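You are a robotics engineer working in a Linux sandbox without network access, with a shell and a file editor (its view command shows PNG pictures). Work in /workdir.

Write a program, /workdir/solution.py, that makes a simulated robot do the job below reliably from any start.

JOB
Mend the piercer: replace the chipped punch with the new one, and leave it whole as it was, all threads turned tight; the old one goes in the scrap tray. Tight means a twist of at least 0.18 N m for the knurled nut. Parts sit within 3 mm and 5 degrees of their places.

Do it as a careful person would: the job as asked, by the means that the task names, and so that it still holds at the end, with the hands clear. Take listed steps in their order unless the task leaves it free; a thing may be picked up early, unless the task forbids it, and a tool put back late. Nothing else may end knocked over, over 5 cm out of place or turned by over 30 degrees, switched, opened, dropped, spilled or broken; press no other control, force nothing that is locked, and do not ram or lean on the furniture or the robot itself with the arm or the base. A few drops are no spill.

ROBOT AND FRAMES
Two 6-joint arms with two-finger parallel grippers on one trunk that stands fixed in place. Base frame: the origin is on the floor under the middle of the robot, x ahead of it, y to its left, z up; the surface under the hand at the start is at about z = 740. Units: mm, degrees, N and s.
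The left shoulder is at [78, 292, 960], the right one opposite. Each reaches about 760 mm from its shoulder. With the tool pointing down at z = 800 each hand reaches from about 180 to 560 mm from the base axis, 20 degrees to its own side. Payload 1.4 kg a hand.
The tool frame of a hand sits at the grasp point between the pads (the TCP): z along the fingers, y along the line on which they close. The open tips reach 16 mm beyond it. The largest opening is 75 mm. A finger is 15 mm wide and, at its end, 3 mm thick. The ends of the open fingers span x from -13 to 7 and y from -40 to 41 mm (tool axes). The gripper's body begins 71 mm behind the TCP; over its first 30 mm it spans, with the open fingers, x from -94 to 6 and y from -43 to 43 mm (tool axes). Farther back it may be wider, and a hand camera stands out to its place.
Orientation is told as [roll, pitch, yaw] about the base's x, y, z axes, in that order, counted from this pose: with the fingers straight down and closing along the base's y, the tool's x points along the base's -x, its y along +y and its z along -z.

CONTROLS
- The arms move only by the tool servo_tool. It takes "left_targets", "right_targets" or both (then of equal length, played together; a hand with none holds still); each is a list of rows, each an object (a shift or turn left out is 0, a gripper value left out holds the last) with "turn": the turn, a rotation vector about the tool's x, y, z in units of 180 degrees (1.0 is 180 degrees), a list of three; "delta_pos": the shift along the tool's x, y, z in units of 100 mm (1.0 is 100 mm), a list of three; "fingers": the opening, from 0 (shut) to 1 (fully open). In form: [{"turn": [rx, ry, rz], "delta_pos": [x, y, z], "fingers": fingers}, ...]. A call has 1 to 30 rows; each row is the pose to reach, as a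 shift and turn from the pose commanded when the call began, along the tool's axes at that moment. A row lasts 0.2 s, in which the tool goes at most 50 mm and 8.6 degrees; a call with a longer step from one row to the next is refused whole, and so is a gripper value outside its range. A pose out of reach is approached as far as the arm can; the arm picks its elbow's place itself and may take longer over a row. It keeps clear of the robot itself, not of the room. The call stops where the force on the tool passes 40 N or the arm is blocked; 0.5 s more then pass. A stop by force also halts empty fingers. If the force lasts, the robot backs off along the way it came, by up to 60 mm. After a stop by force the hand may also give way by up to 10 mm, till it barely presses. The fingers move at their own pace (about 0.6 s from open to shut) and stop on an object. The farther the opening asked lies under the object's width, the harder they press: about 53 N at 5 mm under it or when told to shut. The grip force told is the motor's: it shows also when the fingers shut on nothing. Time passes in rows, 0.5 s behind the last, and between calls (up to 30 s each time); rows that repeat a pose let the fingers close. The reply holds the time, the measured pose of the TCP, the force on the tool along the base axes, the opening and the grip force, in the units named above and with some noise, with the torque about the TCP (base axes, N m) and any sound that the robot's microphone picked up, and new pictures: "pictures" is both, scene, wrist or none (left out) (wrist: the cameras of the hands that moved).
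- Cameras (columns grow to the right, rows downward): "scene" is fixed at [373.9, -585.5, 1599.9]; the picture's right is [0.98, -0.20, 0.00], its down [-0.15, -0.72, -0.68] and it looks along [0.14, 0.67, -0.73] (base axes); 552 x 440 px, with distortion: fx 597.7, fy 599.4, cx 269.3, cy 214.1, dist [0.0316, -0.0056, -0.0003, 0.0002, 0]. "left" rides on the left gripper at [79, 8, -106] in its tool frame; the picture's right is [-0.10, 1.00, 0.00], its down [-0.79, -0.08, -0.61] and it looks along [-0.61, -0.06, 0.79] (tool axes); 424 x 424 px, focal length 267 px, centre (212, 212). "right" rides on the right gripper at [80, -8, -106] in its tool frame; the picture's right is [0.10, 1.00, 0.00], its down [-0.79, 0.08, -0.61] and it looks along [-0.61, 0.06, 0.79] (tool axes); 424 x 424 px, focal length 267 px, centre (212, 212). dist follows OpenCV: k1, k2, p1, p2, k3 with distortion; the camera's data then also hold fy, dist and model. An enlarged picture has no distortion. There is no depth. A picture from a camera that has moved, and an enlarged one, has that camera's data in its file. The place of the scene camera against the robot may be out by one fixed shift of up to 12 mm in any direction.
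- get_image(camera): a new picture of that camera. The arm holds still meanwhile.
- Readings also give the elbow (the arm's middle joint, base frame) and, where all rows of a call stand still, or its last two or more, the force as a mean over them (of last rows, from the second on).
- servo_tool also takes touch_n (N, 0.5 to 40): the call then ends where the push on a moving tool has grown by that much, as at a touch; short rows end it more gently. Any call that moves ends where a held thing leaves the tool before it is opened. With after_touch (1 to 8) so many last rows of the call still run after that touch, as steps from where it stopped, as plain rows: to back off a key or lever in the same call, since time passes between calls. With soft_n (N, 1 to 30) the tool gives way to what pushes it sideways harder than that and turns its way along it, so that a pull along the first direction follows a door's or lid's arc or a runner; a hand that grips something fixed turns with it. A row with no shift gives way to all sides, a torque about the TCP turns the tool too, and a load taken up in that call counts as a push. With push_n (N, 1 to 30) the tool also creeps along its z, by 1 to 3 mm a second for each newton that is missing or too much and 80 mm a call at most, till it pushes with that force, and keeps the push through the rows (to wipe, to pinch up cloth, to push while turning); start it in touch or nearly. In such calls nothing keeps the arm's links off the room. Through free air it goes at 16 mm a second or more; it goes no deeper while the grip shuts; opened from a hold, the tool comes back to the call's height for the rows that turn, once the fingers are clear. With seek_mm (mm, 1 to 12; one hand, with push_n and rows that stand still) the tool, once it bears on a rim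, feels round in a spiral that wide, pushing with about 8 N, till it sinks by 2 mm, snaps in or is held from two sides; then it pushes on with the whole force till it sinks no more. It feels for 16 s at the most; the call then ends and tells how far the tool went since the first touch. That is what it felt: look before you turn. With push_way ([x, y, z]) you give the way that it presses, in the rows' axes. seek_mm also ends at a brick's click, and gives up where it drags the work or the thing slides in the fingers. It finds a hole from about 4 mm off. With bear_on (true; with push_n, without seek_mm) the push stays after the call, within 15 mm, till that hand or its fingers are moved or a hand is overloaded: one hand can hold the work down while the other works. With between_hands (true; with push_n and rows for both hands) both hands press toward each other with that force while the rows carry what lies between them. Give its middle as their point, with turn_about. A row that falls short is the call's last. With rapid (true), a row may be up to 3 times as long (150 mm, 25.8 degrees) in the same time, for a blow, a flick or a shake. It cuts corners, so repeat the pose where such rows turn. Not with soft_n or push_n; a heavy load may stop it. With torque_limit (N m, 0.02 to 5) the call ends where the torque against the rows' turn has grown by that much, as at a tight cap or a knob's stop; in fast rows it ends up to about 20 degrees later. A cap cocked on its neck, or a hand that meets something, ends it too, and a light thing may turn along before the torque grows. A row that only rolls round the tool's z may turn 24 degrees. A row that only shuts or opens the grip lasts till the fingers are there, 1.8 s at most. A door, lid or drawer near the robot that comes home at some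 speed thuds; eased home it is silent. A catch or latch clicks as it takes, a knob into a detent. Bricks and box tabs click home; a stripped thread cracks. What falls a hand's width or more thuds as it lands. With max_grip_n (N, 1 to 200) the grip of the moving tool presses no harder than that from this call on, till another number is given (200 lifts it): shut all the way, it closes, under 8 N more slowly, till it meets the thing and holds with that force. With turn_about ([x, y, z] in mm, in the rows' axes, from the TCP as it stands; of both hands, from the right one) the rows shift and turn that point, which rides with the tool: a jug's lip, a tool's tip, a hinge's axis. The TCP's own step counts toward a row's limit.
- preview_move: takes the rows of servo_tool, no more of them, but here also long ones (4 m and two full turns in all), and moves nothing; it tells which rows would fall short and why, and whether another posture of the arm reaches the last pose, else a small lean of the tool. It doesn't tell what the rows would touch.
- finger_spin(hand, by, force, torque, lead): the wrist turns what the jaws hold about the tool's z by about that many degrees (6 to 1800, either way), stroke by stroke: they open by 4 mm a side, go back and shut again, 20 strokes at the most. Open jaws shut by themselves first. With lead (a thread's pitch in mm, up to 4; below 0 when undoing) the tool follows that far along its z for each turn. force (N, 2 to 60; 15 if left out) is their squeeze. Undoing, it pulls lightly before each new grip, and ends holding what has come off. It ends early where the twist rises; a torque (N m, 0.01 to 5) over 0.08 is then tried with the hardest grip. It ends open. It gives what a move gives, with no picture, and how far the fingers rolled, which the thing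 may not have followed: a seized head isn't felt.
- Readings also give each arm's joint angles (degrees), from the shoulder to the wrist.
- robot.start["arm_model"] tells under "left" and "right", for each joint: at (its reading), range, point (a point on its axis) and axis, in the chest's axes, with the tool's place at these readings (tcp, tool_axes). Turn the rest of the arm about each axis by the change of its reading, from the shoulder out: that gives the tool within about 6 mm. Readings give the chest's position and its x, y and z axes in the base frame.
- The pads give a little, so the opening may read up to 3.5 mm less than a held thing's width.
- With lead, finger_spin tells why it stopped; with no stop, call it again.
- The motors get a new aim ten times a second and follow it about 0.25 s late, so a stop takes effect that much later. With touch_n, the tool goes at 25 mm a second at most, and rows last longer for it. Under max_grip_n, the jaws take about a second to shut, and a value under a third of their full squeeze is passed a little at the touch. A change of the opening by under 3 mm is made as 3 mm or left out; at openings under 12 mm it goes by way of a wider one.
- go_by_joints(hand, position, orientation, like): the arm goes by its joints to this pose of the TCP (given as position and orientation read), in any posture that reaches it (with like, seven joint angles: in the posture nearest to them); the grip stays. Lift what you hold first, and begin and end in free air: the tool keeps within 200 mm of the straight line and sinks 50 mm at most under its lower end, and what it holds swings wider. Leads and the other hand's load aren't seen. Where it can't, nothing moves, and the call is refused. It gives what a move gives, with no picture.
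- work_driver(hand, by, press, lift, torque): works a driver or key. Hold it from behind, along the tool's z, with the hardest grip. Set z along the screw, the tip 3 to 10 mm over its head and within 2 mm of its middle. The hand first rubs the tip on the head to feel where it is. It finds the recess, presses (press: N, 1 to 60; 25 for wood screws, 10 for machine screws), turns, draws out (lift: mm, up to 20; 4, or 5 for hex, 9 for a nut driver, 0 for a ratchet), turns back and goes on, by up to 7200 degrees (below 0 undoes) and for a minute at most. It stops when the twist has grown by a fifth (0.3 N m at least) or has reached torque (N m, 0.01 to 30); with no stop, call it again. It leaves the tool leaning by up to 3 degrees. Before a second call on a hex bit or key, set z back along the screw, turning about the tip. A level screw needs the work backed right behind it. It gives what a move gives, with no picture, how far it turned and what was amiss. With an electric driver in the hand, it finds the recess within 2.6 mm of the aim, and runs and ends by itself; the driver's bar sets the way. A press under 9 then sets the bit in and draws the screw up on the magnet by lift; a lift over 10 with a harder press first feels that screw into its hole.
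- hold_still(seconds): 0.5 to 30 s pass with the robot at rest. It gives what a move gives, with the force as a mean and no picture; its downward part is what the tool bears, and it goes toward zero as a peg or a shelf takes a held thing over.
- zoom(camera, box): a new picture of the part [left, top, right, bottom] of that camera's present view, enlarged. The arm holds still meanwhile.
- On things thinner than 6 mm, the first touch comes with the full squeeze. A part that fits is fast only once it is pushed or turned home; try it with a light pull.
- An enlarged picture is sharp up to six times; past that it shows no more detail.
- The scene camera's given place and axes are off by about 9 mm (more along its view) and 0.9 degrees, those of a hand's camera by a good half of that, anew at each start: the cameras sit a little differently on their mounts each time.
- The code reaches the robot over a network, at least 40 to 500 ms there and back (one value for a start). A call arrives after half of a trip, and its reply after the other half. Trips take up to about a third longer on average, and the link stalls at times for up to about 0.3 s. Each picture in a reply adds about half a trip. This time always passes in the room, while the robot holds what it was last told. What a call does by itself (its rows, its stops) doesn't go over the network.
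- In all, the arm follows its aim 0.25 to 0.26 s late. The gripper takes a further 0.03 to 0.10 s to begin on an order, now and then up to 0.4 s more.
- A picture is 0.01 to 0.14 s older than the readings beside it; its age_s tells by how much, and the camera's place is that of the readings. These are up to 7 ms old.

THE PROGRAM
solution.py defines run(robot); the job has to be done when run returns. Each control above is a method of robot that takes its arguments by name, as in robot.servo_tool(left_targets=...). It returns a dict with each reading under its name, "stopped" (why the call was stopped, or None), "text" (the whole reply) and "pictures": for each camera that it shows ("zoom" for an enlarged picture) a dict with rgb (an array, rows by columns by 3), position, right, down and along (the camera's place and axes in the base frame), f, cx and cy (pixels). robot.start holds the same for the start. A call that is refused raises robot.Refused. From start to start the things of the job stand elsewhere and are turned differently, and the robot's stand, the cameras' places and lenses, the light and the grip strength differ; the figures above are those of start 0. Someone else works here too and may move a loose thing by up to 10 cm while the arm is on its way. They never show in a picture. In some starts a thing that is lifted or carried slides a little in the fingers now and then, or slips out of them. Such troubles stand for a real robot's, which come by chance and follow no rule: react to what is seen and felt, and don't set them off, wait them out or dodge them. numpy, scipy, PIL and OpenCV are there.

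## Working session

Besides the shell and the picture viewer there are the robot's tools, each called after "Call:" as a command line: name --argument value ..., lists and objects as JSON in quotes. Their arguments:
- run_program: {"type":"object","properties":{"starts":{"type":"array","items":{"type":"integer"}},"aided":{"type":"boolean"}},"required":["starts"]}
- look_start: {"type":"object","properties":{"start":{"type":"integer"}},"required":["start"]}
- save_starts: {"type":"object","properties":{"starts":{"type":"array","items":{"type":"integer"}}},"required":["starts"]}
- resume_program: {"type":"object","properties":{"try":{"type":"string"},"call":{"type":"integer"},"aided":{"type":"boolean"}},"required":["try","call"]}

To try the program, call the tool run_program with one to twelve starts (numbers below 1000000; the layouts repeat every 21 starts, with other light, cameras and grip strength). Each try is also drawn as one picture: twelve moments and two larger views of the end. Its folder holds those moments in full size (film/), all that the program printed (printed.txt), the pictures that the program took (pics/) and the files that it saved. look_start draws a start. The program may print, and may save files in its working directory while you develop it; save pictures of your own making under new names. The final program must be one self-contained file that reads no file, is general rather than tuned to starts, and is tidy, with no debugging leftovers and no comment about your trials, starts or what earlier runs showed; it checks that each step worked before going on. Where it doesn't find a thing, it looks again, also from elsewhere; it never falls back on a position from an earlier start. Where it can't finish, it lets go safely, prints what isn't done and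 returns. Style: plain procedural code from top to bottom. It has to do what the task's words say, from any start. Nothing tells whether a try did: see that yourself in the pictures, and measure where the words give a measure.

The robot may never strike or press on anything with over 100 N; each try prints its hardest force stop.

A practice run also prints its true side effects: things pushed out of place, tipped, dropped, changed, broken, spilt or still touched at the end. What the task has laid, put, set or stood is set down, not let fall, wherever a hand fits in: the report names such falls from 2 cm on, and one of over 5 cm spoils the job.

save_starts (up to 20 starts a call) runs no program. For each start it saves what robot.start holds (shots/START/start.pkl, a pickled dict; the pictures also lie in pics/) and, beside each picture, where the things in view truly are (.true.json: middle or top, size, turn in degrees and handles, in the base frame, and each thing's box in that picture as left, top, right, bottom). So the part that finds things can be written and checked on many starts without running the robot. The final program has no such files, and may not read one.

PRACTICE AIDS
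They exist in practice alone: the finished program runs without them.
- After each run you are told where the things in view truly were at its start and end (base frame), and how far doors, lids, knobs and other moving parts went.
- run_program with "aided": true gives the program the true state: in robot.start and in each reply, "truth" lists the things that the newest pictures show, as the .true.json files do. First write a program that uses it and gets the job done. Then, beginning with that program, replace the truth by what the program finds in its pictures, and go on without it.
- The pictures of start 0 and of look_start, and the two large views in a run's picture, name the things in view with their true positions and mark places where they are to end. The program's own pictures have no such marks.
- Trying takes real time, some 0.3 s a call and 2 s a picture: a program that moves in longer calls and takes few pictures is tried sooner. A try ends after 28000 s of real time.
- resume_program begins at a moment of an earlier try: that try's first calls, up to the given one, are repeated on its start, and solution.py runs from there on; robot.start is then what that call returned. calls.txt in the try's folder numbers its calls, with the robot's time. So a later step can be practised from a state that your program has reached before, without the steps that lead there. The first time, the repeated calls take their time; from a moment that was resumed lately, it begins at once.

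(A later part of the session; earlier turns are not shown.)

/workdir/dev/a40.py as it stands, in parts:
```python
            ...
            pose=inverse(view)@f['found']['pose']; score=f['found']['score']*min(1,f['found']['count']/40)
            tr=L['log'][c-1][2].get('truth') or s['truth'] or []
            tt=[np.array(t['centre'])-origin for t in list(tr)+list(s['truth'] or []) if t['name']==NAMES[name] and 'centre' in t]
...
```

```bash
cd /workdir; sed -i "s/tr=L\['log'\]\[c-1\]\[2\].get('truth')/tr=L['log'][min(c,len(L['log']))-1][2].get('truth')/" dev/a40.py
(timeout 560 python3 dev/a40.py 028 81 82 84 86 87 89 92 95 96 103 > mine/f1.txt 2>&1 &  timeout 560 python3 dev/a40.py 025 21 24 26 28 32 40 31 39 > mine/f2.txt 2>&1; wait); cat mine/f1.txt mine/f2.txt
cat > dev/a41.py <<'EOF'
import pickle,glob,sys,numpy as np
np.set_printoptions(precision=0,suppress=True)
R=[r for f in glob.glob('/workdir/mine/feat_*.pkl') for r in pickle.load(open(f,'rb'))]
name=sys.argv[1]; lim=float(sys.argv[2])
for true in (True,False):
    print('TRUE' if true else 'FALSE')
    L=[r for r in R if name in r['name'] and (r['d']<14)==true and not r['taken'] and (true or r['score']*r['odd']>lim)]
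    L=sorted(L,key=lambda r:r['score']*r['odd']*(1 if true else -1))
    for r in L[:int(sys.argv[3])]: print(r['run'],r['st'],r['call'],'d%.0f old %.2f sc %.2f odd %.2f like %.2f ring %.2f lean %.0f low %.0f last %.0f'%(r['d'],r['score']*r['odd'],r['score'],r['odd'],r['like'],r['ring'],r['lean'],r['low'],r['last']),r['mid'][:2],r['col'])
    print(len(L))
EOF
python3 dev/a41.py 'new punch' 0.17 40
```

```text
81 42
82 50
84 69
86 74
87 146
89 179
92 205
95 214
96 234
103 274
21 12
24 22
26 134
28 144
32 192
40 255
31 290
39 323
TRUE
025 40 484 d6 old 0.17 sc 0.27 odd 0.63 like 0.77 ring 0.32 lean 45 low -10 last 21 [ -53. -170.] [90. 79. 68.]
025 26 594 d9 old 0.21 sc 0.32 odd 0.66 like 0.89 ring 0.45 lean 43 low -8 last 26 [-61. -38.] [137. 127. 115.]
028 103 671 d1 old 0.22 sc 0.42 odd 0.52 like 0.87 ring 0.33 lean 92 low 16 last 44 [27. 10.] [156. 145. 131.]
025 26 592 d5 old 0.23 sc 0.39 odd 0.59 like 0.61 ring 0.48 lean 120 low -5 last 12 [-64. -52.] [111.  85.  57.]
025 40 476 d6 old 0.24 sc 0.36 odd 0.67 like 0.84 ring 0.33 lean 94 low -1 last 24 [ -41. -168.] [102.  91.  80.]
028 89 460 d1 old 0.25 sc 0.38 odd 0.67 like 0.96 ring 0.21 lean 95 low 0 last 59 [ -45. -178.] [97. 92. 86.]
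028 103 644 d1 old 0.30 sc 0.48 odd 0.62 like 0.92 ring 0.24 lean 91 low 15 last 17 [25. 10.] [164. 153. 140.]
025 26 600 d4 old 0.31 sc 0.41 odd 0.75 like 0.87 ring 0.41 lean 97 low 2 last 13 [-65. -50.] [114. 106.  95.]
028 103 695 d4 old 0.32 sc 0.42 odd 0.76 like 0.91 ring 0.21 lean 96 low 5 last 13 [65.  2.] [165. 152. 138.]
025 26 620 d0 old 0.33 sc 0.44 odd 0.76 like 0.87 ring 0.42 lean 95 low -2 last 22 [-59. -71.] [116. 108.  97.]
025 26 426 d2 old 0.35 sc 0.45 odd 0.76 like 0.96 ring 0.39 lean 97 low -4 last 19 [-63. -19.] [124. 116. 104.]
025 24 44 d1 old 0.35 sc 0.63 odd 0.56 like 0.88 ring 0.15 lean 0 low 0 last 60 [  82. -230.] [103.  92.  80.]
025 28 393 d0 old 0.36 sc 0.60 odd 0.59 like 0.93 ring 0.36 lean 0 low 1 last 33 [-61. -58.] [87. 78. 70.]
025 31 40 d3 old 0.36 sc 0.56 odd 0.64 like 0.93 ring 0.16 lean 1 low 2 last 119 [  98. -202.] [90. 88. 81.]
025 26 537 d2 old 0.36 sc 0.46 odd 0.79 like 0.95 ring 0.38 lean 100 low -2 last 44 [-67. -18.] [138. 128. 115.]
025 24 400 d0 old 0.36 sc 0.64 odd 0.57 like 0.93 ring 0.14 lean 0 low -1 last 38 [ -59. -145.] [98. 89. 78.]
025 32 395 d5 old 0.37 sc 0.48 odd 0.78 like 0.89 ring 0.37 lean 95 low -4 last 93 [  35. -141.] [130. 122. 112.]
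028 96 44 d1 old 0.38 sc 0.57 odd 0.66 like 0.79 ring 0.19 lean 0 low -0 last 175 [ 112. -220.] [82. 72. 61.]
025 26 555 d1 old 0.38 sc 0.47 odd 0.79 like 0.95 ring 0.39 lean 97 low -4 last 47 [-65. -18.] [149. 139. 125.]
025 26 573 d1 old 0.38 sc 0.48 odd 0.79 like 0.96 ring 0.39 lean 95 low -4 last 47 [-64. -18.] [150. 141. 128.]
028 103 40 d1 old 0.38 sc 0.59 odd 0.65 like 0.82 ring 0.19 lean 1 low 2 last 237 [   1. -188.] [86. 78. 65.]
025 26 465 d1 old 0.38 sc 0.49 odd 0.79 like 0.94 ring 0.39 lean 98 low -2 last 45 [-64. -18.] [144. 135. 121.]
025 31 423 d3 old 0.39 sc 0.64 odd 0.61 like 0.90 ring 0.23 lean 1 low 7 last 15 [  33. -200.] [94. 90. 81.]
025 26 483 d1 old 0.39 sc 0.49 odd 0.79 like 0.94 ring 0.39 lean 98 low -2 last 46 [-64. -18.] [137. 128. 115.]
025 26 519 d1 old 0.39 sc 0.49 odd 0.79 like 0.95 ring 0.37 lean 96 low -4 last 45 [-65. -19.] [146. 137. 124.]
025 26 501 d2 old 0.39 sc 0.50 odd 0.79 like 0.95 ring 0.39 lean 95 low -4 last 46 [-63. -18.] [145. 135. 122.]
025 26 444 d2 old 0.39 sc 0.50 odd 0.79 like 0.95 ring 0.40 lean 95 low -4 last 48 [-62. -19.] [145. 136. 123.]
025 39 44 d2 old 0.39 sc 0.63 odd 0.63 like 0.80 ring 0.16 lean 1 low 2 last 78 [ -31. -152.] [131. 111.  96.]
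025 26 660 d7 old 0.40 sc 0.52 odd 0.76 like 0.93 ring 0.28 lean 94 low -8 last 25 [ -62. -107.] [144. 135. 122.]
025 26 640 d7 old 0.40 sc 0.52 odd 0.77 like 0.93 ring 0.28 lean 94 low -7 last 31 [-66. -85.] [136. 126. 115.]
025 40 38 d1 old 0.40 sc 0.59 odd 0.67 like 0.64 ring 0.18 lean 1 low 2 last 240 [   1. -188.] [78. 63. 51.]
028 95 34 d2 old 0.40 sc 0.64 odd 0.62 like 0.73 ring 0.16 lean 1 low 1 last 173 [  55. -166.] [84. 75. 61.]
025 21 42 d2 old 0.40 sc 0.62 odd 0.65 like 0.81 ring 0.11 lean 1 low 1 last 89 [ 106. -246.] [107.  94.  79.]
028 82 38 d1 old 0.40 sc 0.60 odd 0.67 like 0.83 ring 0.19 lean 1 low 2 last 225 [   1. -188.] [74. 65. 59.]
028 92 641 d1 old 0.41 sc 0.68 odd 0.60 like 0.69 ring 0.15 lean 1 low -2 last 12 [ -57. -156.] [91. 79. 63.]
025 32 38 d3 old 0.41 sc 0.65 odd 0.64 like 0.68 ring 0.16 lean 1 low 2 last 184 [  55. -167.] [76. 64. 53.]
028 89 48 d3 old 0.42 sc 0.66 odd 0.64 like 0.92 ring 0.18 lean 1 low 6 last 298 [ -25. -230.] [107.  99.  94.]
028 84 40 d1 old 0.42 sc 0.66 odd 0.64 like 0.89 ring 0.13 lean 0 low 0 last 89 [ 107. -245.] [92. 83. 74.]
025 26 50 d2 old 0.44 sc 0.66 odd 0.66 like 0.87 ring 0.18 lean 1 low 3 last 263 [ -24. -229.] [128. 116. 103.]
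025 28 23 d1 old 0.44 sc 0.68 odd 0.64 like 0.87 ring 0.19 lean 1 low -2 last 92 [ 118. -172.] [110.  96.  84.]
42
FALSE
028 103 675 d22 old 0.43 sc 0.60 odd 0.72 like 0.97 ring 0.29 lean 97 low -11 last 23 [48.  6.] [169. 159. 145.]
025 32 23 d182 old 0.40 sc 0.61 odd 0.66 like 0.77 ring 0.83 lean 68 low -5 last 218 [ 233. -119.] [104.  91.  76.]
028 81 27 d566 old 0.38 sc 0.41 odd 0.91 like 0.73 ring 0.89 lean 87 low -31 last 605 [ 97. 401.] [45. 46. 50.]
028 87 907 d635 old 0.37 sc 0.42 odd 0.89 like 0.65 ring 0.85 lean 100 low -20 last 16 [ 73. 406.] [32. 35. 37.]
028 87 856 d627 old 0.37 sc 0.41 odd 0.91 like 0.66 ring 0.77 lean 83 low -7 last 35 [ 59. 397.] [35. 37. 37.]
028 81 505 d571 old 0.37 sc 0.40 odd 0.92 like 0.72 ring 0.85 lean 87 low -27 last 42 [100. 405.] [42. 43. 46.]
028 81 896 d556 old 0.37 sc 0.40 odd 0.92 like 0.77 ring 0.83 lean 47 low -17 last 64 [ 80. 394.] [43. 43. 43.]
028 87 168 d675 old 0.36 sc 0.43 odd 0.85 like 0.54 ring 0.91 lean 92 low -23 last 346 [-58. 431.] [44. 51. 59.]
028 87 761 d620 old 0.36 sc 0.40 odd 0.92 like 0.63 ring 0.77 lean 92 low 7 last 23 [ 78. 391.] [38. 41. 44.]
028 87 602 d639 old 0.36 sc 0.41 odd 0.88 like 0.54 ring 0.91 lean 49 low -10 last 44 [-27. 400.] [53. 61. 72.]
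028 87 962 d622 old 0.35 sc 0.38 odd 0.92 like 0.56 ring 0.62 lean 123 low -9 last 122 [112. 392.] [44. 49. 56.]
028 95 19 d172 old 0.34 sc 0.47 odd 0.73 like 0.90 ring 0.65 lean 50 low -20 last 214 [183. -49.] [198. 189. 170.]
028 81 759 d554 old 0.34 sc 0.37 odd 0.92 like 0.77 ring 0.83 lean 49 low -15 last 42 [ 77. 393.] [42. 42. 42.]
028 81 707 d558 old 0.34 sc 0.37 odd 0.92 like 0.71 ring 0.68 lean 123 low -7 last 16 [110. 389.] [48. 48. 53.]
028 81 599 d566 old 0.34 sc 0.36 odd 0.92 like 0.72 ring 0.84 lean 94 low -22 last 1 [ 99. 400.] [46. 46. 46.]
028 87 1180 d634 old 0.33 sc 0.37 odd 0.91 like 0.66 ring 0.78 lean 88 low -16 last 52 [ 57. 404.] [38. 39. 41.]
028 81 552 d567 old 0.33 sc 0.36 odd 0.92 like 0.72 ring 0.84 lean 90 low -23 last 4 [ 98. 401.] [41. 41. 41.]
028 87 1127 d633 old 0.33 sc 0.36 odd 0.92 like 0.57 ring 0.68 lean 88 low -20 last 13 [109. 403.] [39. 42. 44.]
028 81 860 d595 old 0.33 sc 0.44 odd 0.74 like 0.68 ring 0.69 lean 114 low -39 last 1 [139. 419.] [104. 109. 122.]
028 81 408 d620 old 0.33 sc 0.49 odd 0.67 like 0.80 ring 0.77 lean 101 low -31 last 89 [181. 432.] [125. 126. 136.]
028 87 1229 d621 old 0.33 sc 0.36 odd 0.92 like 0.63 ring 0.74 lean 89 low 2 last 24 [ 79. 392.] [43. 45. 47.]
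028 81 673 d574 old 0.33 sc 0.37 odd 0.88 like 0.65 ring 0.82 lean 48 low -9 last 67 [118. 404.] [ 96. 103. 118.]
028 81 806 d569 old 0.32 sc 0.35 odd 0.92 like 0.73 ring 0.86 lean 89 low -26 last 25 [100. 403.] [41. 41. 42.]
028 81 639 d624 old 0.32 sc 0.41 odd 0.79 like 0.81 ring 0.67 lean 86 low -27 last 85 [175. 438.] [142. 143. 154.]
028 87 1080 d621 old 0.32 sc 0.34 odd 0.92 like 0.56 ring 0.63 lean 123 low -8 last 39 [112. 391.] [45. 49. 56.]
025 31 27 d117 old 0.32 sc 0.43 odd 0.73 like 0.94 ring 0.56 lean 81 low -20 last 178 [ 195. -132.] [210. 208. 199.]
028 96 29 d174 old 0.31 sc 0.41 odd 0.75 like 0.89 ring 0.70 lean 49 low -21 last 214 [200. -69.] [180. 166. 150.]
028 87 657 d643 old 0.31 sc 0.35 odd 0.87 like 0.56 ring 0.90 lean 128 low -17 last 6 [-31. 404.] [57. 65. 76.]
028 92 23 d263 old 0.30 sc 0.40 odd 0.76 like 0.91 ring 0.70 lean 47 low -2 last 217 [209. -77.] [225. 211. 189.]
025 40 17 d238 old 0.30 sc 0.41 odd 0.72 like 0.91 ring 0.66 lean 49 low -22 last 225 [193. -44.] [193. 181. 165.]
028 87 1174 d633 old 0.30 sc 0.32 odd 0.92 like 0.60 ring 0.79 lean 83 low -24 last 14 [ 95. 404.] [44. 47. 49.]
028 87 162 d651 old 0.30 sc 0.34 odd 0.86 like 0.65 ring 0.80 lean 96 low -24 last 334 [-70. 404.] [15. 17. 15.]
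028 87 850 d634 old 0.29 sc 0.32 odd 0.92 like 0.62 ring 0.80 lean 87 low -27 last 3 [ 93. 404.] [43. 45. 48.]
028 87 25 d505 old 0.29 sc 0.36 odd 0.79 like 0.93 ring 0.59 lean 55 low -7 last 488 [159. 270.] [219. 203. 190.]
025 26 29 d261 old 0.29 sc 0.46 odd 0.62 like 0.80 ring 0.71 lean 53 low -19 last 202 [204. -97.] [194. 181. 163.]
028 89 31 d294 old 0.28 sc 0.41 odd 0.69 like 0.95 ring 0.70 lean 50 low -23 last 236 [210. -48.] [163. 158. 151.]
028 103 21 d236 old 0.28 sc 0.38 odd 0.75 like 0.93 ring 0.62 lean 90 low -14 last 221 [199. -57.] [253. 240. 220.]
028 87 46 d405 old 0.28 sc 0.38 odd 0.73 like 0.89 ring 0.63 lean 47 low -2 last 103 [165. 167.] [172. 162. 148.]
028 89 29 d295 old 0.28 sc 0.37 odd 0.75 like 0.95 ring 0.69 lean 48 low -5 last 236 [216. -54.] [190. 184. 176.]
028 82 21 d224 old 0.28 sc 0.38 odd 0.72 like 0.92 ring 0.70 lean 50 low -21 last 208 [195. -74.] [246. 227. 217.]
97
```

```bash
cd /workdir; cat > dev/a42.py <<'EOF'
import pickle,glob,sys,numpy as np
np.set_printoptions(precision=2,suppress=True,linewidth=200)
R=[r for f in glob.glob('/workdir/mine/feat_*.pkl') for r in pickle.load(open(f,'rb'))]
F={'old':lambda r:r['score']*r['odd'],
 'diff':lambda r:r['score']*(r['odd']-r['ring']),
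 'prod':lambda r:r['score']*r['odd']*(1-r['ring']),
 'soft':lambda r:r['score']*r['odd']*np.interp(r['ring'],(0.35,0.8),(1,0.3)),
 'sq':lambda r:r['score']*r['odd']*(1-r['ring']**2)}
for name in ('new punch','chipped','nut','plate','tray','stand'):
    print('==',name)
    for k,f in F.items():
        T=sorted(f(r) for r in R if name in r['name'] and r['d']<12 and not r['taken'])
        X=sorted((-f(r) for r in R if name in r['name'] and r['d']>35 and not r['taken']))
        print('%5s'%k,len(T),np.array(T[:9]),'med %.2f'%np.median(T),'| false',len(X),-np.array(X[:8]))
EOF
python3 dev/a42.py
```

```text
== new punch
  old 42 [0.17 0.21 0.22 0.23 0.24 0.25 0.3  0.31 0.32] med 0.38 | false 120 [0.4  0.38 0.37 0.37 0.37 0.37 0.36 0.36]
 diff 42 [0.04 0.07 0.08 0.08 0.12 0.14 0.14 0.15 0.17] med 0.24 | false 120 [0.12 0.12 0.11 0.1  0.09 0.09 0.08 0.08]
 prod 42 [0.12 0.12 0.12 0.15 0.16 0.18 0.19 0.2  0.21] med 0.27 | false 120 [0.16 0.15 0.14 0.13 0.12 0.12 0.12 0.11]
 soft 42 [0.17 0.18 0.18 0.22 0.24 0.25 0.28 0.3  0.3 ] med 0.36 | false 120 [0.22 0.21 0.2  0.18 0.18 0.18 0.18 0.17]
   sq 42 [0.15 0.17 0.18 0.2  0.22 0.24 0.25 0.27 0.28] med 0.34 | false 120 [0.22 0.21 0.21 0.2  0.19 0.19 0.18 0.18]
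== chipped
  old 28 [0.24 0.25 0.28 0.28 0.28 0.3  0.33 0.34 0.34] med 0.44 | false 15 [0.42 0.34 0.2  0.2  0.18 0.17 0.12 0.12]
 diff 28 [0.17 0.17 0.19 0.19 0.19 0.2  0.21 0.21 0.22] med 0.27 | false 15 [0.23 0.17 0.14 0.09 0.09 0.07 0.07 0.06]
 prod 28 [0.19 0.21 0.22 0.23 0.23 0.23 0.24 0.25 0.26] med 0.31 | false 15 [0.29 0.23 0.15 0.14 0.14 0.13 0.1  0.1 ]
 soft 28 [0.24 0.25 0.28 0.28 0.28 0.3  0.33 0.34 0.34] med 0.42 | false 15 [0.42 0.34 0.2  0.2  0.18 0.17 0.12 0.12]
   sq 28 [0.23 0.24 0.26 0.27 0.27 0.3  0.31 0.31 0.32] med 0.38 | false 15 [0.38 0.3  0.18 0.18 0.17 0.16 0.12 0.12]
== nut
  old 66 [0.22 0.25 0.28 0.29 0.32 0.33 0.35 0.36 0.43] med 0.55 | false 53 [0.42 0.38 0.36 0.34 0.34 0.33 0.33 0.32]
 diff 66 [0.02 0.02 0.07 0.07 0.08 0.11 0.13 0.17 0.19] med 0.37 | false 53 [0.21 0.17 0.17 0.15 0.13 0.12 0.12 0.11]
 prod 66 [0.11 0.14 0.15 0.16 0.17 0.19 0.19 0.22 0.25] med 0.39 | false 53 [0.26 0.25 0.23 0.23 0.19 0.19 0.18 0.18]
 soft 66 [0.18 0.22 0.23 0.25 0.25 0.29 0.29 0.33 0.39] med 0.55 | false 53 [0.39 0.36 0.36 0.34 0.29 0.28 0.28 0.26]
   sq 66 [0.17 0.22 0.22 0.22 0.24 0.27 0.28 0.3  0.35] med 0.50 | false 53 [0.35 0.34 0.32 0.31 0.27 0.27 0.26 0.24]
== plate
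  old 92 [0.12 0.17 0.2  0.2  0.21 0.21 0.24 0.25 0.26] med 0.51 | false 83 [0.3  0.27 0.26 0.26 0.24 0.23 0.23 0.23]
 diff 92 [-0.14 -0.12 -0.1  -0.1  -0.06 -0.05 -0.04 -0.02 -0.01] med 0.15 | false 83 [0.14 0.13 0.09 0.09 0.09 0.08 0.07 0.07]
 prod 92 [0.07 0.11 0.11 0.11 0.11 0.12 0.13 0.13 0.13] med 0.31 | false 83 [0.17 0.17 0.17 0.16 0.16 0.16 0.16 0.16]
 soft 92 [0.11 0.16 0.17 0.17 0.17 0.18 0.2  0.2  0.21] med 0.47 | false 83 [0.26 0.25 0.25 0.24 0.23 0.23 0.23 0.23]
   sq 92 [0.1  0.15 0.16 0.16 0.17 0.18 0.18 0.18 0.19] med 0.43 | false 83 [0.23 0.23 0.22 0.22 0.22 0.21 0.2  0.2 ]
== tray
  old 31 [0.5  0.52 0.52 0.52 0.52 0.52 0.53 0.53 0.54] med 0.55 | false 0 []
 diff 31 [0.1  0.11 0.11 0.11 0.14 0.16 0.16 0.17 0.17] med 0.21 | false 0 []
 prod 31 [0.21 0.21 0.21 0.22 0.23 0.23 0.24 0.24 0.24] med 0.28 | false 0 []
 soft 31 [0.31 0.32 0.32 0.33 0.35 0.35 0.37 0.37 0.37] med 0.43 | false 0 []
   sq 31 [0.33 0.33 0.34 0.35 0.36 0.36 0.37 0.37 0.38] med 0.42 | false 0 []
== stand
  old 19 [0.18 0.32 0.34 0.38 0.4  0.42 0.42 0.43 0.45] med 0.45 | false 10 [0.35 0.17 0.16 0.15 0.15 0.15 0.14 0.12]
 diff 19 [0.05 0.06 0.07 0.1  0.12 0.17 0.18 0.18 0.2 ] med 0.22 | false 10 [0.11 0.07 0.03 0.02 0.02 0.01 0.01 0.01]
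 prod 19 [0.13 0.22 0.22 0.22 0.23 0.24 0.26 0.29 0.3 ] med 0.32 | false 10 [0.23 0.11 0.1  0.1  0.1  0.09 0.09 0.08]
 soft 19 [0.18 0.32 0.33 0.33 0.34 0.34 0.38 0.4  0.4 ] med 0.42 | false 10 [0.35 0.16 0.15 0.15 0.15 0.14 0.14 0.12]
   sq 19 [0.17 0.3  0.31 0.32 0.33 0.34 0.36 0.37 0.38] med 0.39 | false 10 [0.31 0.14 0.14 0.14 0.13 0.13 0.13 0.11]
```

```bash
cd /workdir; for r in runs/027_* runs/028_*; do echo -n "${r#runs/}: "; grep "pulled" $r/all.txt | awk '{printf "%s:%.1f/%.0f ", $3,$4,$5; if ($5>6) printf "| "}'; echo; done; grep -i "creep" runs/028_start89/log.txt | head -20; cat dev/e32.py | tail -20
```

```text
027_start60: 11:35.9/1 12:36.6/12 | 10:35.6/1 11:36.1/2 12:36.8/13 | 
027_start61: 21:35.5/3 22:35.8/3 23:36.1/2 24:36.4/3 25:36.7/2 26:37.1/3 27:37.4/14 | 10:35.7/2 11:36.3/2 12:37.0/17 | 
027_start62: 11:36.1/2 12:36.6/12 | 11:35.9/1 12:36.4/12 | 
027_start63: 15:35.6/1 16:35.9/2 17:36.3/2 18:36.8/2 19:37.1/13 | 10:35.7/1 11:36.3/1 12:36.9/14 | 
027_start64: 11:35.9/2 12:36.6/14 | 11:35.7/2 12:36.2/14 | 
027_start65: 13:35.5/16 | 14:35.6/2 15:36.0/2 16:36.4/2 17:36.7/2 18:37.1/3 19:37.4/12 | 
027_start70: 12:36.1/12 | 11:36.0/1 12:36.5/15 | 
027_start72: 15:35.5/2 16:35.9/2 17:36.3/2 18:36.6/2 19:37.0/14 | 10:35.7/1 11:36.3/3 12:36.9/13 | 
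027_start74: 14:35.6/3 15:36.0/2 16:36.4/2 17:36.8/2 18:37.2/16 | 10:35.6/1 11:36.1/2 12:36.8/14 | 
027_start75: 13:36.0/15 | 10:36.0/0 11:36.6/1 12:37.2/16 | 
027_start79: 15:35.6/2 16:35.9/2 17:36.3/2 18:36.7/2 19:37.0/15 | 11:36.0/1 12:36.6/15 | 
027_start80: 14:35.6/2 15:36.0/2 16:36.4/2 17:36.8/2 18:37.2/14 | 11:36.1/1 12:36.6/12 | 
028_start103: 22:35.7/3 23:36.0/2 24:36.3/2 25:36.6/2 26:36.9/3 27:37.2/13 | 10:35.9/1 11:36.3/2 12:37.1/16 | 
028_start81: 11:35.7/3 12:36.5/12 | 10:35.6/2 11:36.2/2 12:36.8/14 | 
028_start82: 22:35.6/3 23:35.9/3 24:36.2/2 25:36.5/2 26:37.0/3 27:37.4/11 | 10:35.8/2 11:36.7/2 12:37.4/18 | 
028_start84: 15:35.5/2 16:35.8/2 17:36.3/2 18:36.7/2 19:37.0/13 | 11:35.7/1 12:36.3/14 | 
028_start86: 14:35.6/16 | 15:35.9/2 16:36.3/2 17:36.6/1 18:37.0/2 19:37.3/11 | 
028_start87: 11:35.9/2 12:36.5/12 | 10:35.5/1 11:36.0/1 12:36.6/14 | 
028_start89: 15:35.7/2 16:36.0/2 17:36.4/2 18:36.8/2 19:37.2/15 | 10:35.5/1 11:36.1/2 12:36.6/13 | 
028_start92: 16:35.9/2 17:36.3/2 18:36.7/2 19:37.1/14 | 10:35.6/1 11:36.2/1 12:36.8/14 | 
028_start95: 10:35.9/1 11:36.6/2 12:37.5/14 | 11:36.0/1 12:36.7/14 | 
028_start96: 17:35.7/2 18:36.1/2 19:36.4/2 20:36.8/2 21:37.1/9 | 10:35.8/1 11:36.4/1 12:36.9/15 | 
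[226 t450 w628] CREEP [-1.  0.  0.] left ['pinch', 'swing', 'swing_back']
[768 t1602 w2169] CREEP [0. 1. 0.] right ['tighten', 'pinch', 'swing', 'move']
[1081 t2247 w3126] CREEP [ 0. -1.  0.] right ['pinch', 'swing-2', 'swing_back']
def look(hand):
    p=_look(hand); tr=_TRUTH.get('last')
    if tr:
        L=tr if isinstance(tr,list) else tr['things']; o=[t for t in L if t['name']=='punch holder']
        if o:
            c=np.r_[o[0]['centre'][:2],o[0]['yaw']]
            if _HP[0] is not None and np.abs(c-_HP[0]).max()>0.05: dbg('CREEP',c-_HP[0],hand,[e for k,e in enumerate(_EV) if k==0 or e!=_EV[k-1]])
            _HP[0]=c; _EV[:]=[]
    return p
_run=run; _put=put; _HAD=set(); _RNG=[]
def put(hand,thing,destination):
    key=thing['name'],destination.__name__
    if key not in _HAD and destination in (aside,on_the_holder,in_the_tray) and _RNG[0].random()<0.7: _DROP[:]=[int(_RNG[0].integers(3,40))]
    _HAD.add(key)
    try: return _put(hand,thing,destination)
    finally: _DROP[:]=[]
def body(robot):
    _RNG.append(np.random.default_rng(int(abs(robot.start['left_position'][0])*10+abs(robot.start['right_force'][0])*1000)))
    _run(robot); state(); print('t=%.0f calls=%d'%(now['reading']['t'],_N[0]))
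run=_wrap(body)
```

```bash
cd /workdir; for r in runs/028_*; do echo "${r#runs/}: "; grep "CREEP\|strokes " $r/log.txt | cut -d' ' -f1,4- | cut -c1-130; done
```

```text
028_start103: 
[40 strokes right 40 -3 77 [60, 60]
[43 strokes right 40 -5 75 [63, 63]
[198 CREEP [-1.  0.  0.] right ['pinch', 'swing', 'move', 'swing_back']
[212 CREEP [ 0.  0. -1.] right ['pinch', 'swing', 'move', 'swing_back']
[219 CREEP [-1. -1.  0.] right ['pinch', 'swing', 'move', 'swing_back']
[349 strokes left 10 -100 80 [59, 58]
[353 strokes left 10 -99 81 [56, 56]
[421 CREEP [0. 0. 1.] left ['pinch', 'swing', 'swing_back']
[1008 strokes left 10 -100 80 [54, 54]
[1011 strokes left 10 -100 80 [55, 55]
[1150 strokes left 30 -77 23 [56, 56]
[1153 strokes left 30 -88 32 [46, 46]
028_start81: 
[40 strokes right 10 -61 119 [61, 61]
[43 strokes right 10 -62 118 [59, 59]
[174 strokes left 10 -114 66 [64, 64]
[178 strokes left 10 -114 66 [63, 63]
[244 CREEP [-1.  0.  0.] left ['pinch', 'swing', 'swing_back']
028_start82: 
[38 strokes right 40 -3 77 [63, 63]
[41 strokes right 40 -4 76 [63, 63]
[189 CREEP [-1.  0.  0.] right ['pinch', 'swing', 'move', 'swing_back']
[196 CREEP [ 0.  0. -1.] right ['pinch', 'swing', 'move', 'swing_back']
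[203 CREEP [-1.  0.  0.] right ['pinch', 'swing', 'move', 'swing_back']
[210 CREEP [ 0. -1.  0.] right ['pinch', 'swing', 'move', 'swing_back']
[220 CREEP [-1.  0.  0.] right ['pinch', 'swing', 'move', 'swing_back']
[244 strokes left 10 -100 80 [59, 59]
[248 strokes left 10 -100 80 [56, 57]
028_start84: 
[40 strokes right 25 -15 95 [64, 58]
[43 strokes right 25 -16 94 [65, 59]
[219 strokes left 10 -108 72 [71, 71]
[223 strokes left 10 -108 72 [71, 71]
[328 CREEP [-1.  0.  0.] left ['pinch', 'swing', 'move', 'shut_on', 'move']
[360 CREEP [1. 0. 0.] left ['shut_on', 'move']
[386 CREEP [-1.  0.  0.] left ['sink']
[414 CREEP [1. 0. 0.] left ['move']
028_start86: 
[28 strokes right 10 -73 107 [74, 74]
[31 strokes right 10 -73 107 [72, 72]
[188 strokes left 30 -94 16 [61, 69]
[192 strokes left 30 -93 17 [59, 67]
[312 CREEP [-1.  0.  1.] left ['pinch', 'swing', 'move', 'swing_back']
028_start87: 
[52 strokes right 10 -60 120 [60, 60]
[55 strokes right 10 -60 120 [59, 59]
[196 strokes left 10 -115 65 [72, 72]
[200 strokes left 10 -115 65 [69, 69]
028_start89: 
[48 strokes right 30 -17 103 [72, 57]
[51 strokes right 25 -16 94 [66, 60]
[198 strokes left 10 -108 72 [73, 73]
[202 strokes left 10 -108 72 [72, 72]
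[226 CREEP [-1.  0.  0.] left ['pinch', 'swing', 'swing_back']
[643 strokes left 10 -108 72 [71, 71]
[646 strokes left 10 -108 72 [71, 71]
[768 CREEP [0. 1. 0.] right ['tighten', 'pinch', 'swing', 'move']
[1033 strokes right 25 -37 103 [51, 51]
[1036 strokes right 25 -37 103 [51, 51]
[1081 CREEP [ 0. -1.  0.] right ['pinch', 'swing-2', 'swing_back']
028_start92: 
[40 strokes right 35 -17 103 [76, 58]
[43 strokes right 25 -17 93 [63, 57]
[206 strokes left 10 -107 73 [69, 69]
[210 strokes left 10 -107 73 [68, 68]
[258 CREEP [-1.  0.  0.] left ['pinch', 'swing', 'swing_back']
[788 strokes left 10 -107 73 [68, 68]
[791 strokes left 10 -107 73 [68, 68]
[969 strokes right 30 -37 103 [53, 53]
[972 strokes right 30 -37 103 [53, 53]
028_start95: 
[34 strokes right 10 -55 125 [45, 46]
[37 strokes right 10 -56 124 [43, 43]
[214 strokes left 10 -109 11 [79, 79]
[218 strokes left 10 -109 71 [78, 77]
[545 strokes left 10 -108 72 [76, 76]
[548 strokes left 10 -108 72 [76, 76]
[806 strokes right 20 -38 102 [54, 54]
[810 strokes right 20 -38 102 [53, 53]
028_start96: 
[44 strokes left 20 -110 50 [43, 43]
[48 strokes right 30 -13 87 [58, 58]
[167 CREEP [-1.  0.  0.] right ['pinch', 'swing', 'move', 'swing_back']
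[229 strokes left 10 -101 79 [73, 73]
[233 strokes left 10 -101 79 [71, 71]
[387 CREEP [ 1. -1.  0.] left ['sink']
[621 strokes left 10 -102 78 [72, 72]
[624 strokes left 10 -102 78 [72, 72]
[830 strokes left 20 -90 30 [52, 52]
[833 strokes left 20 -90 30 [52, 52]
```

```bash
cd /workdir; cat dev/sub.py; cat dev/p1.py dev/p4.py; grep -n "plan chipped\|MISSED" runs/028_start86/log.txt | head; grep -n "plan left\|MISSED\|rake\|search left" runs/028_start84/log.txt | head -20
```

```text
def sub(p,a,b,n=1):
    p='/workdir/src/'+p if '/' not in p else p
    s=open(p).read(); assert a in s,(p,a); open(p,'w').write(s.replace(a,b) if n==0 else s.replace(a,b,n))
def cut(p,a,b,new):
    p='/workdir/src/'+p if '/' not in p else p
    s=open(p).read(); i=s.index(a); j=s.index(b,i+1) if b else len(s); open(p,'w').write(s[:i]+new+s[j:])
exec(open('/workdir/dev/lib.py').read())
import time
def setup(s):
    class R: start=pickle.load(open(f'/workdir/shots/{s}/start.pkl','rb'))
    set_up(R)
    T={t['name']:t for t in json.load(open(f'/workdir/shots/{s}/pics/000_scene.true.json'))['things']}
    h=np.r_[T['retainer plate']['centre'][:2],752]
    for hand in HANDS: now[hand]['bench']=upright(*h)
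    for n,m in (('new punch','new punch'),('tray','scrap tray'),('stand','punch stand')):
        if m in T:
            c=T[m].get('centre',T[m].get('top')); now['things'][n].update(place='loose',pose=upright(c[0]-h[0],c[1]-h[1],0,T[m]['yaw']+90 if n!='new punch' else 0))
    return h
def dbg(*a): print('   ',*a)
def tilt_of(tool): return np.degrees(np.arctan2(-tool[2,0],-tool[2,2]))
def pl(thing,dest,keep=True):
    t=time.time(); value,hand,grip,start=plan_move(thing,dest(thing)); tg=easiest(hand,thing,dest(thing),grip,edge_points(standing(thing)))[1]
    a,b=start@inverse(grip),tg@inverse(grip)
    print('   %-13s %-13s %.2f %s tilt %.0f %.0f yaw %.0f %.0f at %s (%.1fs)'%(thing['name'],dest.__name__,value,hand,tilt_of(a),tilt_of(b),yaw_of(a),yaw_of(b),tg[:2,3].round(),time.time()-t),'elbow %.0f %.0f'%(posture(hand,a)[1],posture(hand,b)[1]))
    if keep: thing.update(pose=settled(thing,tg),place='holder' if dest is on_the_holder else 'loose')
    return value
if __name__=='__main__':
  for s in map(int,sys.argv[1:]):
    print(s,setup(s)); T=now['things']
    for n in ('right nut','left nut'):
        plan_strokes(T[n]); pl(T[n],aside)
    pl(T['plate'],aside); pl(T['chipped punch'],in_the_tray); pl(T['new punch'],on_the_holder); pl(T['plate'],on_the_holder)
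    for n in ('left nut','right nut'): pl(T[n],on_the_holder)
__name__='x'
exec(open('/workdir/dev/p1.py').read())
def d(thing): return [p for p in on_the_holder(thing) if abs(p[1,0])<0.9]
for s in map(int,sys.argv[1:]):
  for spot in ((-70,-130),(-20,-160),(-60,-170)):
    h=setup(s); T=now['things']; t=T['new punch']; t['aside']=spot
    T['chipped punch']['place']=None; T['plate'].update(place='loose',pose=upright(-125,0)); T['left nut'].update(place='loose',pose=upright(-115,160)); T['right nut'].update(place='loose',pose=upright(-115,-160))
    print(s,h,t['pose'][:2,3].round(),spot)
    pl(t,aside); pl(t,d)
11:[149 t358 w485] MISSED the right nut has slipped
27:[355 t812 w1089] MISSED the plate has slipped
32:[384 t865 w1167] plan chipped punch in_the_tray [0.6] right lean 0 tilt 45 yaw 90
33:[393 t885 w1181] MISSED the chipped punch is not where it was
35:[397 t894 w1200] plan chipped punch in_the_tray [0.6] right lean 0 tilt 45 yaw 90
36:[406 t916 w1216] MISSED the chipped punch is not where it was
38:[410 t925 w1236] plan chipped punch in_the_tray [0.6] right lean 0 tilt 45 yaw 90
39:[419 t948 w1258] MISSED the chipped punch is not where it was
41:[423 t957 w1282] plan chipped punch in_the_tray [0.6] right lean 0 tilt 45 yaw 90
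42:[432 t980 w1303] MISSED the chipped punch is not where it was
18:[185 t379 w517] MISSED the right nut has slipped
30:[323 t702 w953] MISSED the left nut has slipped
33:[330 t713 w963] search left nut 0.56 from [-18.3  117.36  12.67] at [-11.73 122.45   6.07] lean 179
35:[330 t713 w1038] plan left nut laid_ready [-99.  -99.    0.2] left lean 180 tilt 45 yaw -90
36:[356 t794 w1125] MISSED the fingers have not got the left nut
39:[362 t806 w1149] search left nut 0.53 from [-17.27 118.3   12.67] at [-13.54 123.08   8.26] lean 178
41:[362 t806 w1250] plan left nut laid_ready [-99.   -99.     0.44] left lean 180 tilt 45 yaw -90
43:[390 t896 w1341] MISSED the fingers do not get round the left nut
45:[397 t910 w1366] search left nut 0.52 from [-16.49 120.75  12.67] at [-12.44 122.62   6.62] lean 178
47:[397 t910 w1500] plan left nut laid_ready [-99.   -99.     0.29] left lean 180 tilt 45 yaw -90
48:[397 t910 w1501] rake left nut left [-38.97  22.5    0.  ] ease 1.00
49:[410 t968 w1543] MISSED the left nut has been raked free
52:[416 t979 w1561] search left nut 0.57 from [-20.91 119.62  12.67] at [-11.11 122.21   4.99] lean 180
54:[416 t979 w1690] plan left nut laid_ready [-99.   -99.     0.16] left lean 180 tilt 40 yaw -90
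55:[430 t1036 w1725] MISSED the fingers have not got the left nut
57:[436 t1048 w1742] search left nut 0.52 from [-20.72 117.38  12.67] at [-16.6  120.15   5.29] lean 179
59:[436 t1048 w1832] plan left nut laid_ready [-99.   -99.     0.16] left lean 180 tilt 40 yaw -90
60:[445 t1096 w1860] MISSED the left nut is not where it was
62:[451 t1109 w1872] search left nut 0.54 from [-22.4  116.5   12.67] at [-17.23 120.24   6.45] lean 178
64:[451 t1109 w1947] plan left nut laid_ready [-99.   -99.     0.28] left lean 180 tilt 45 yaw -90
```

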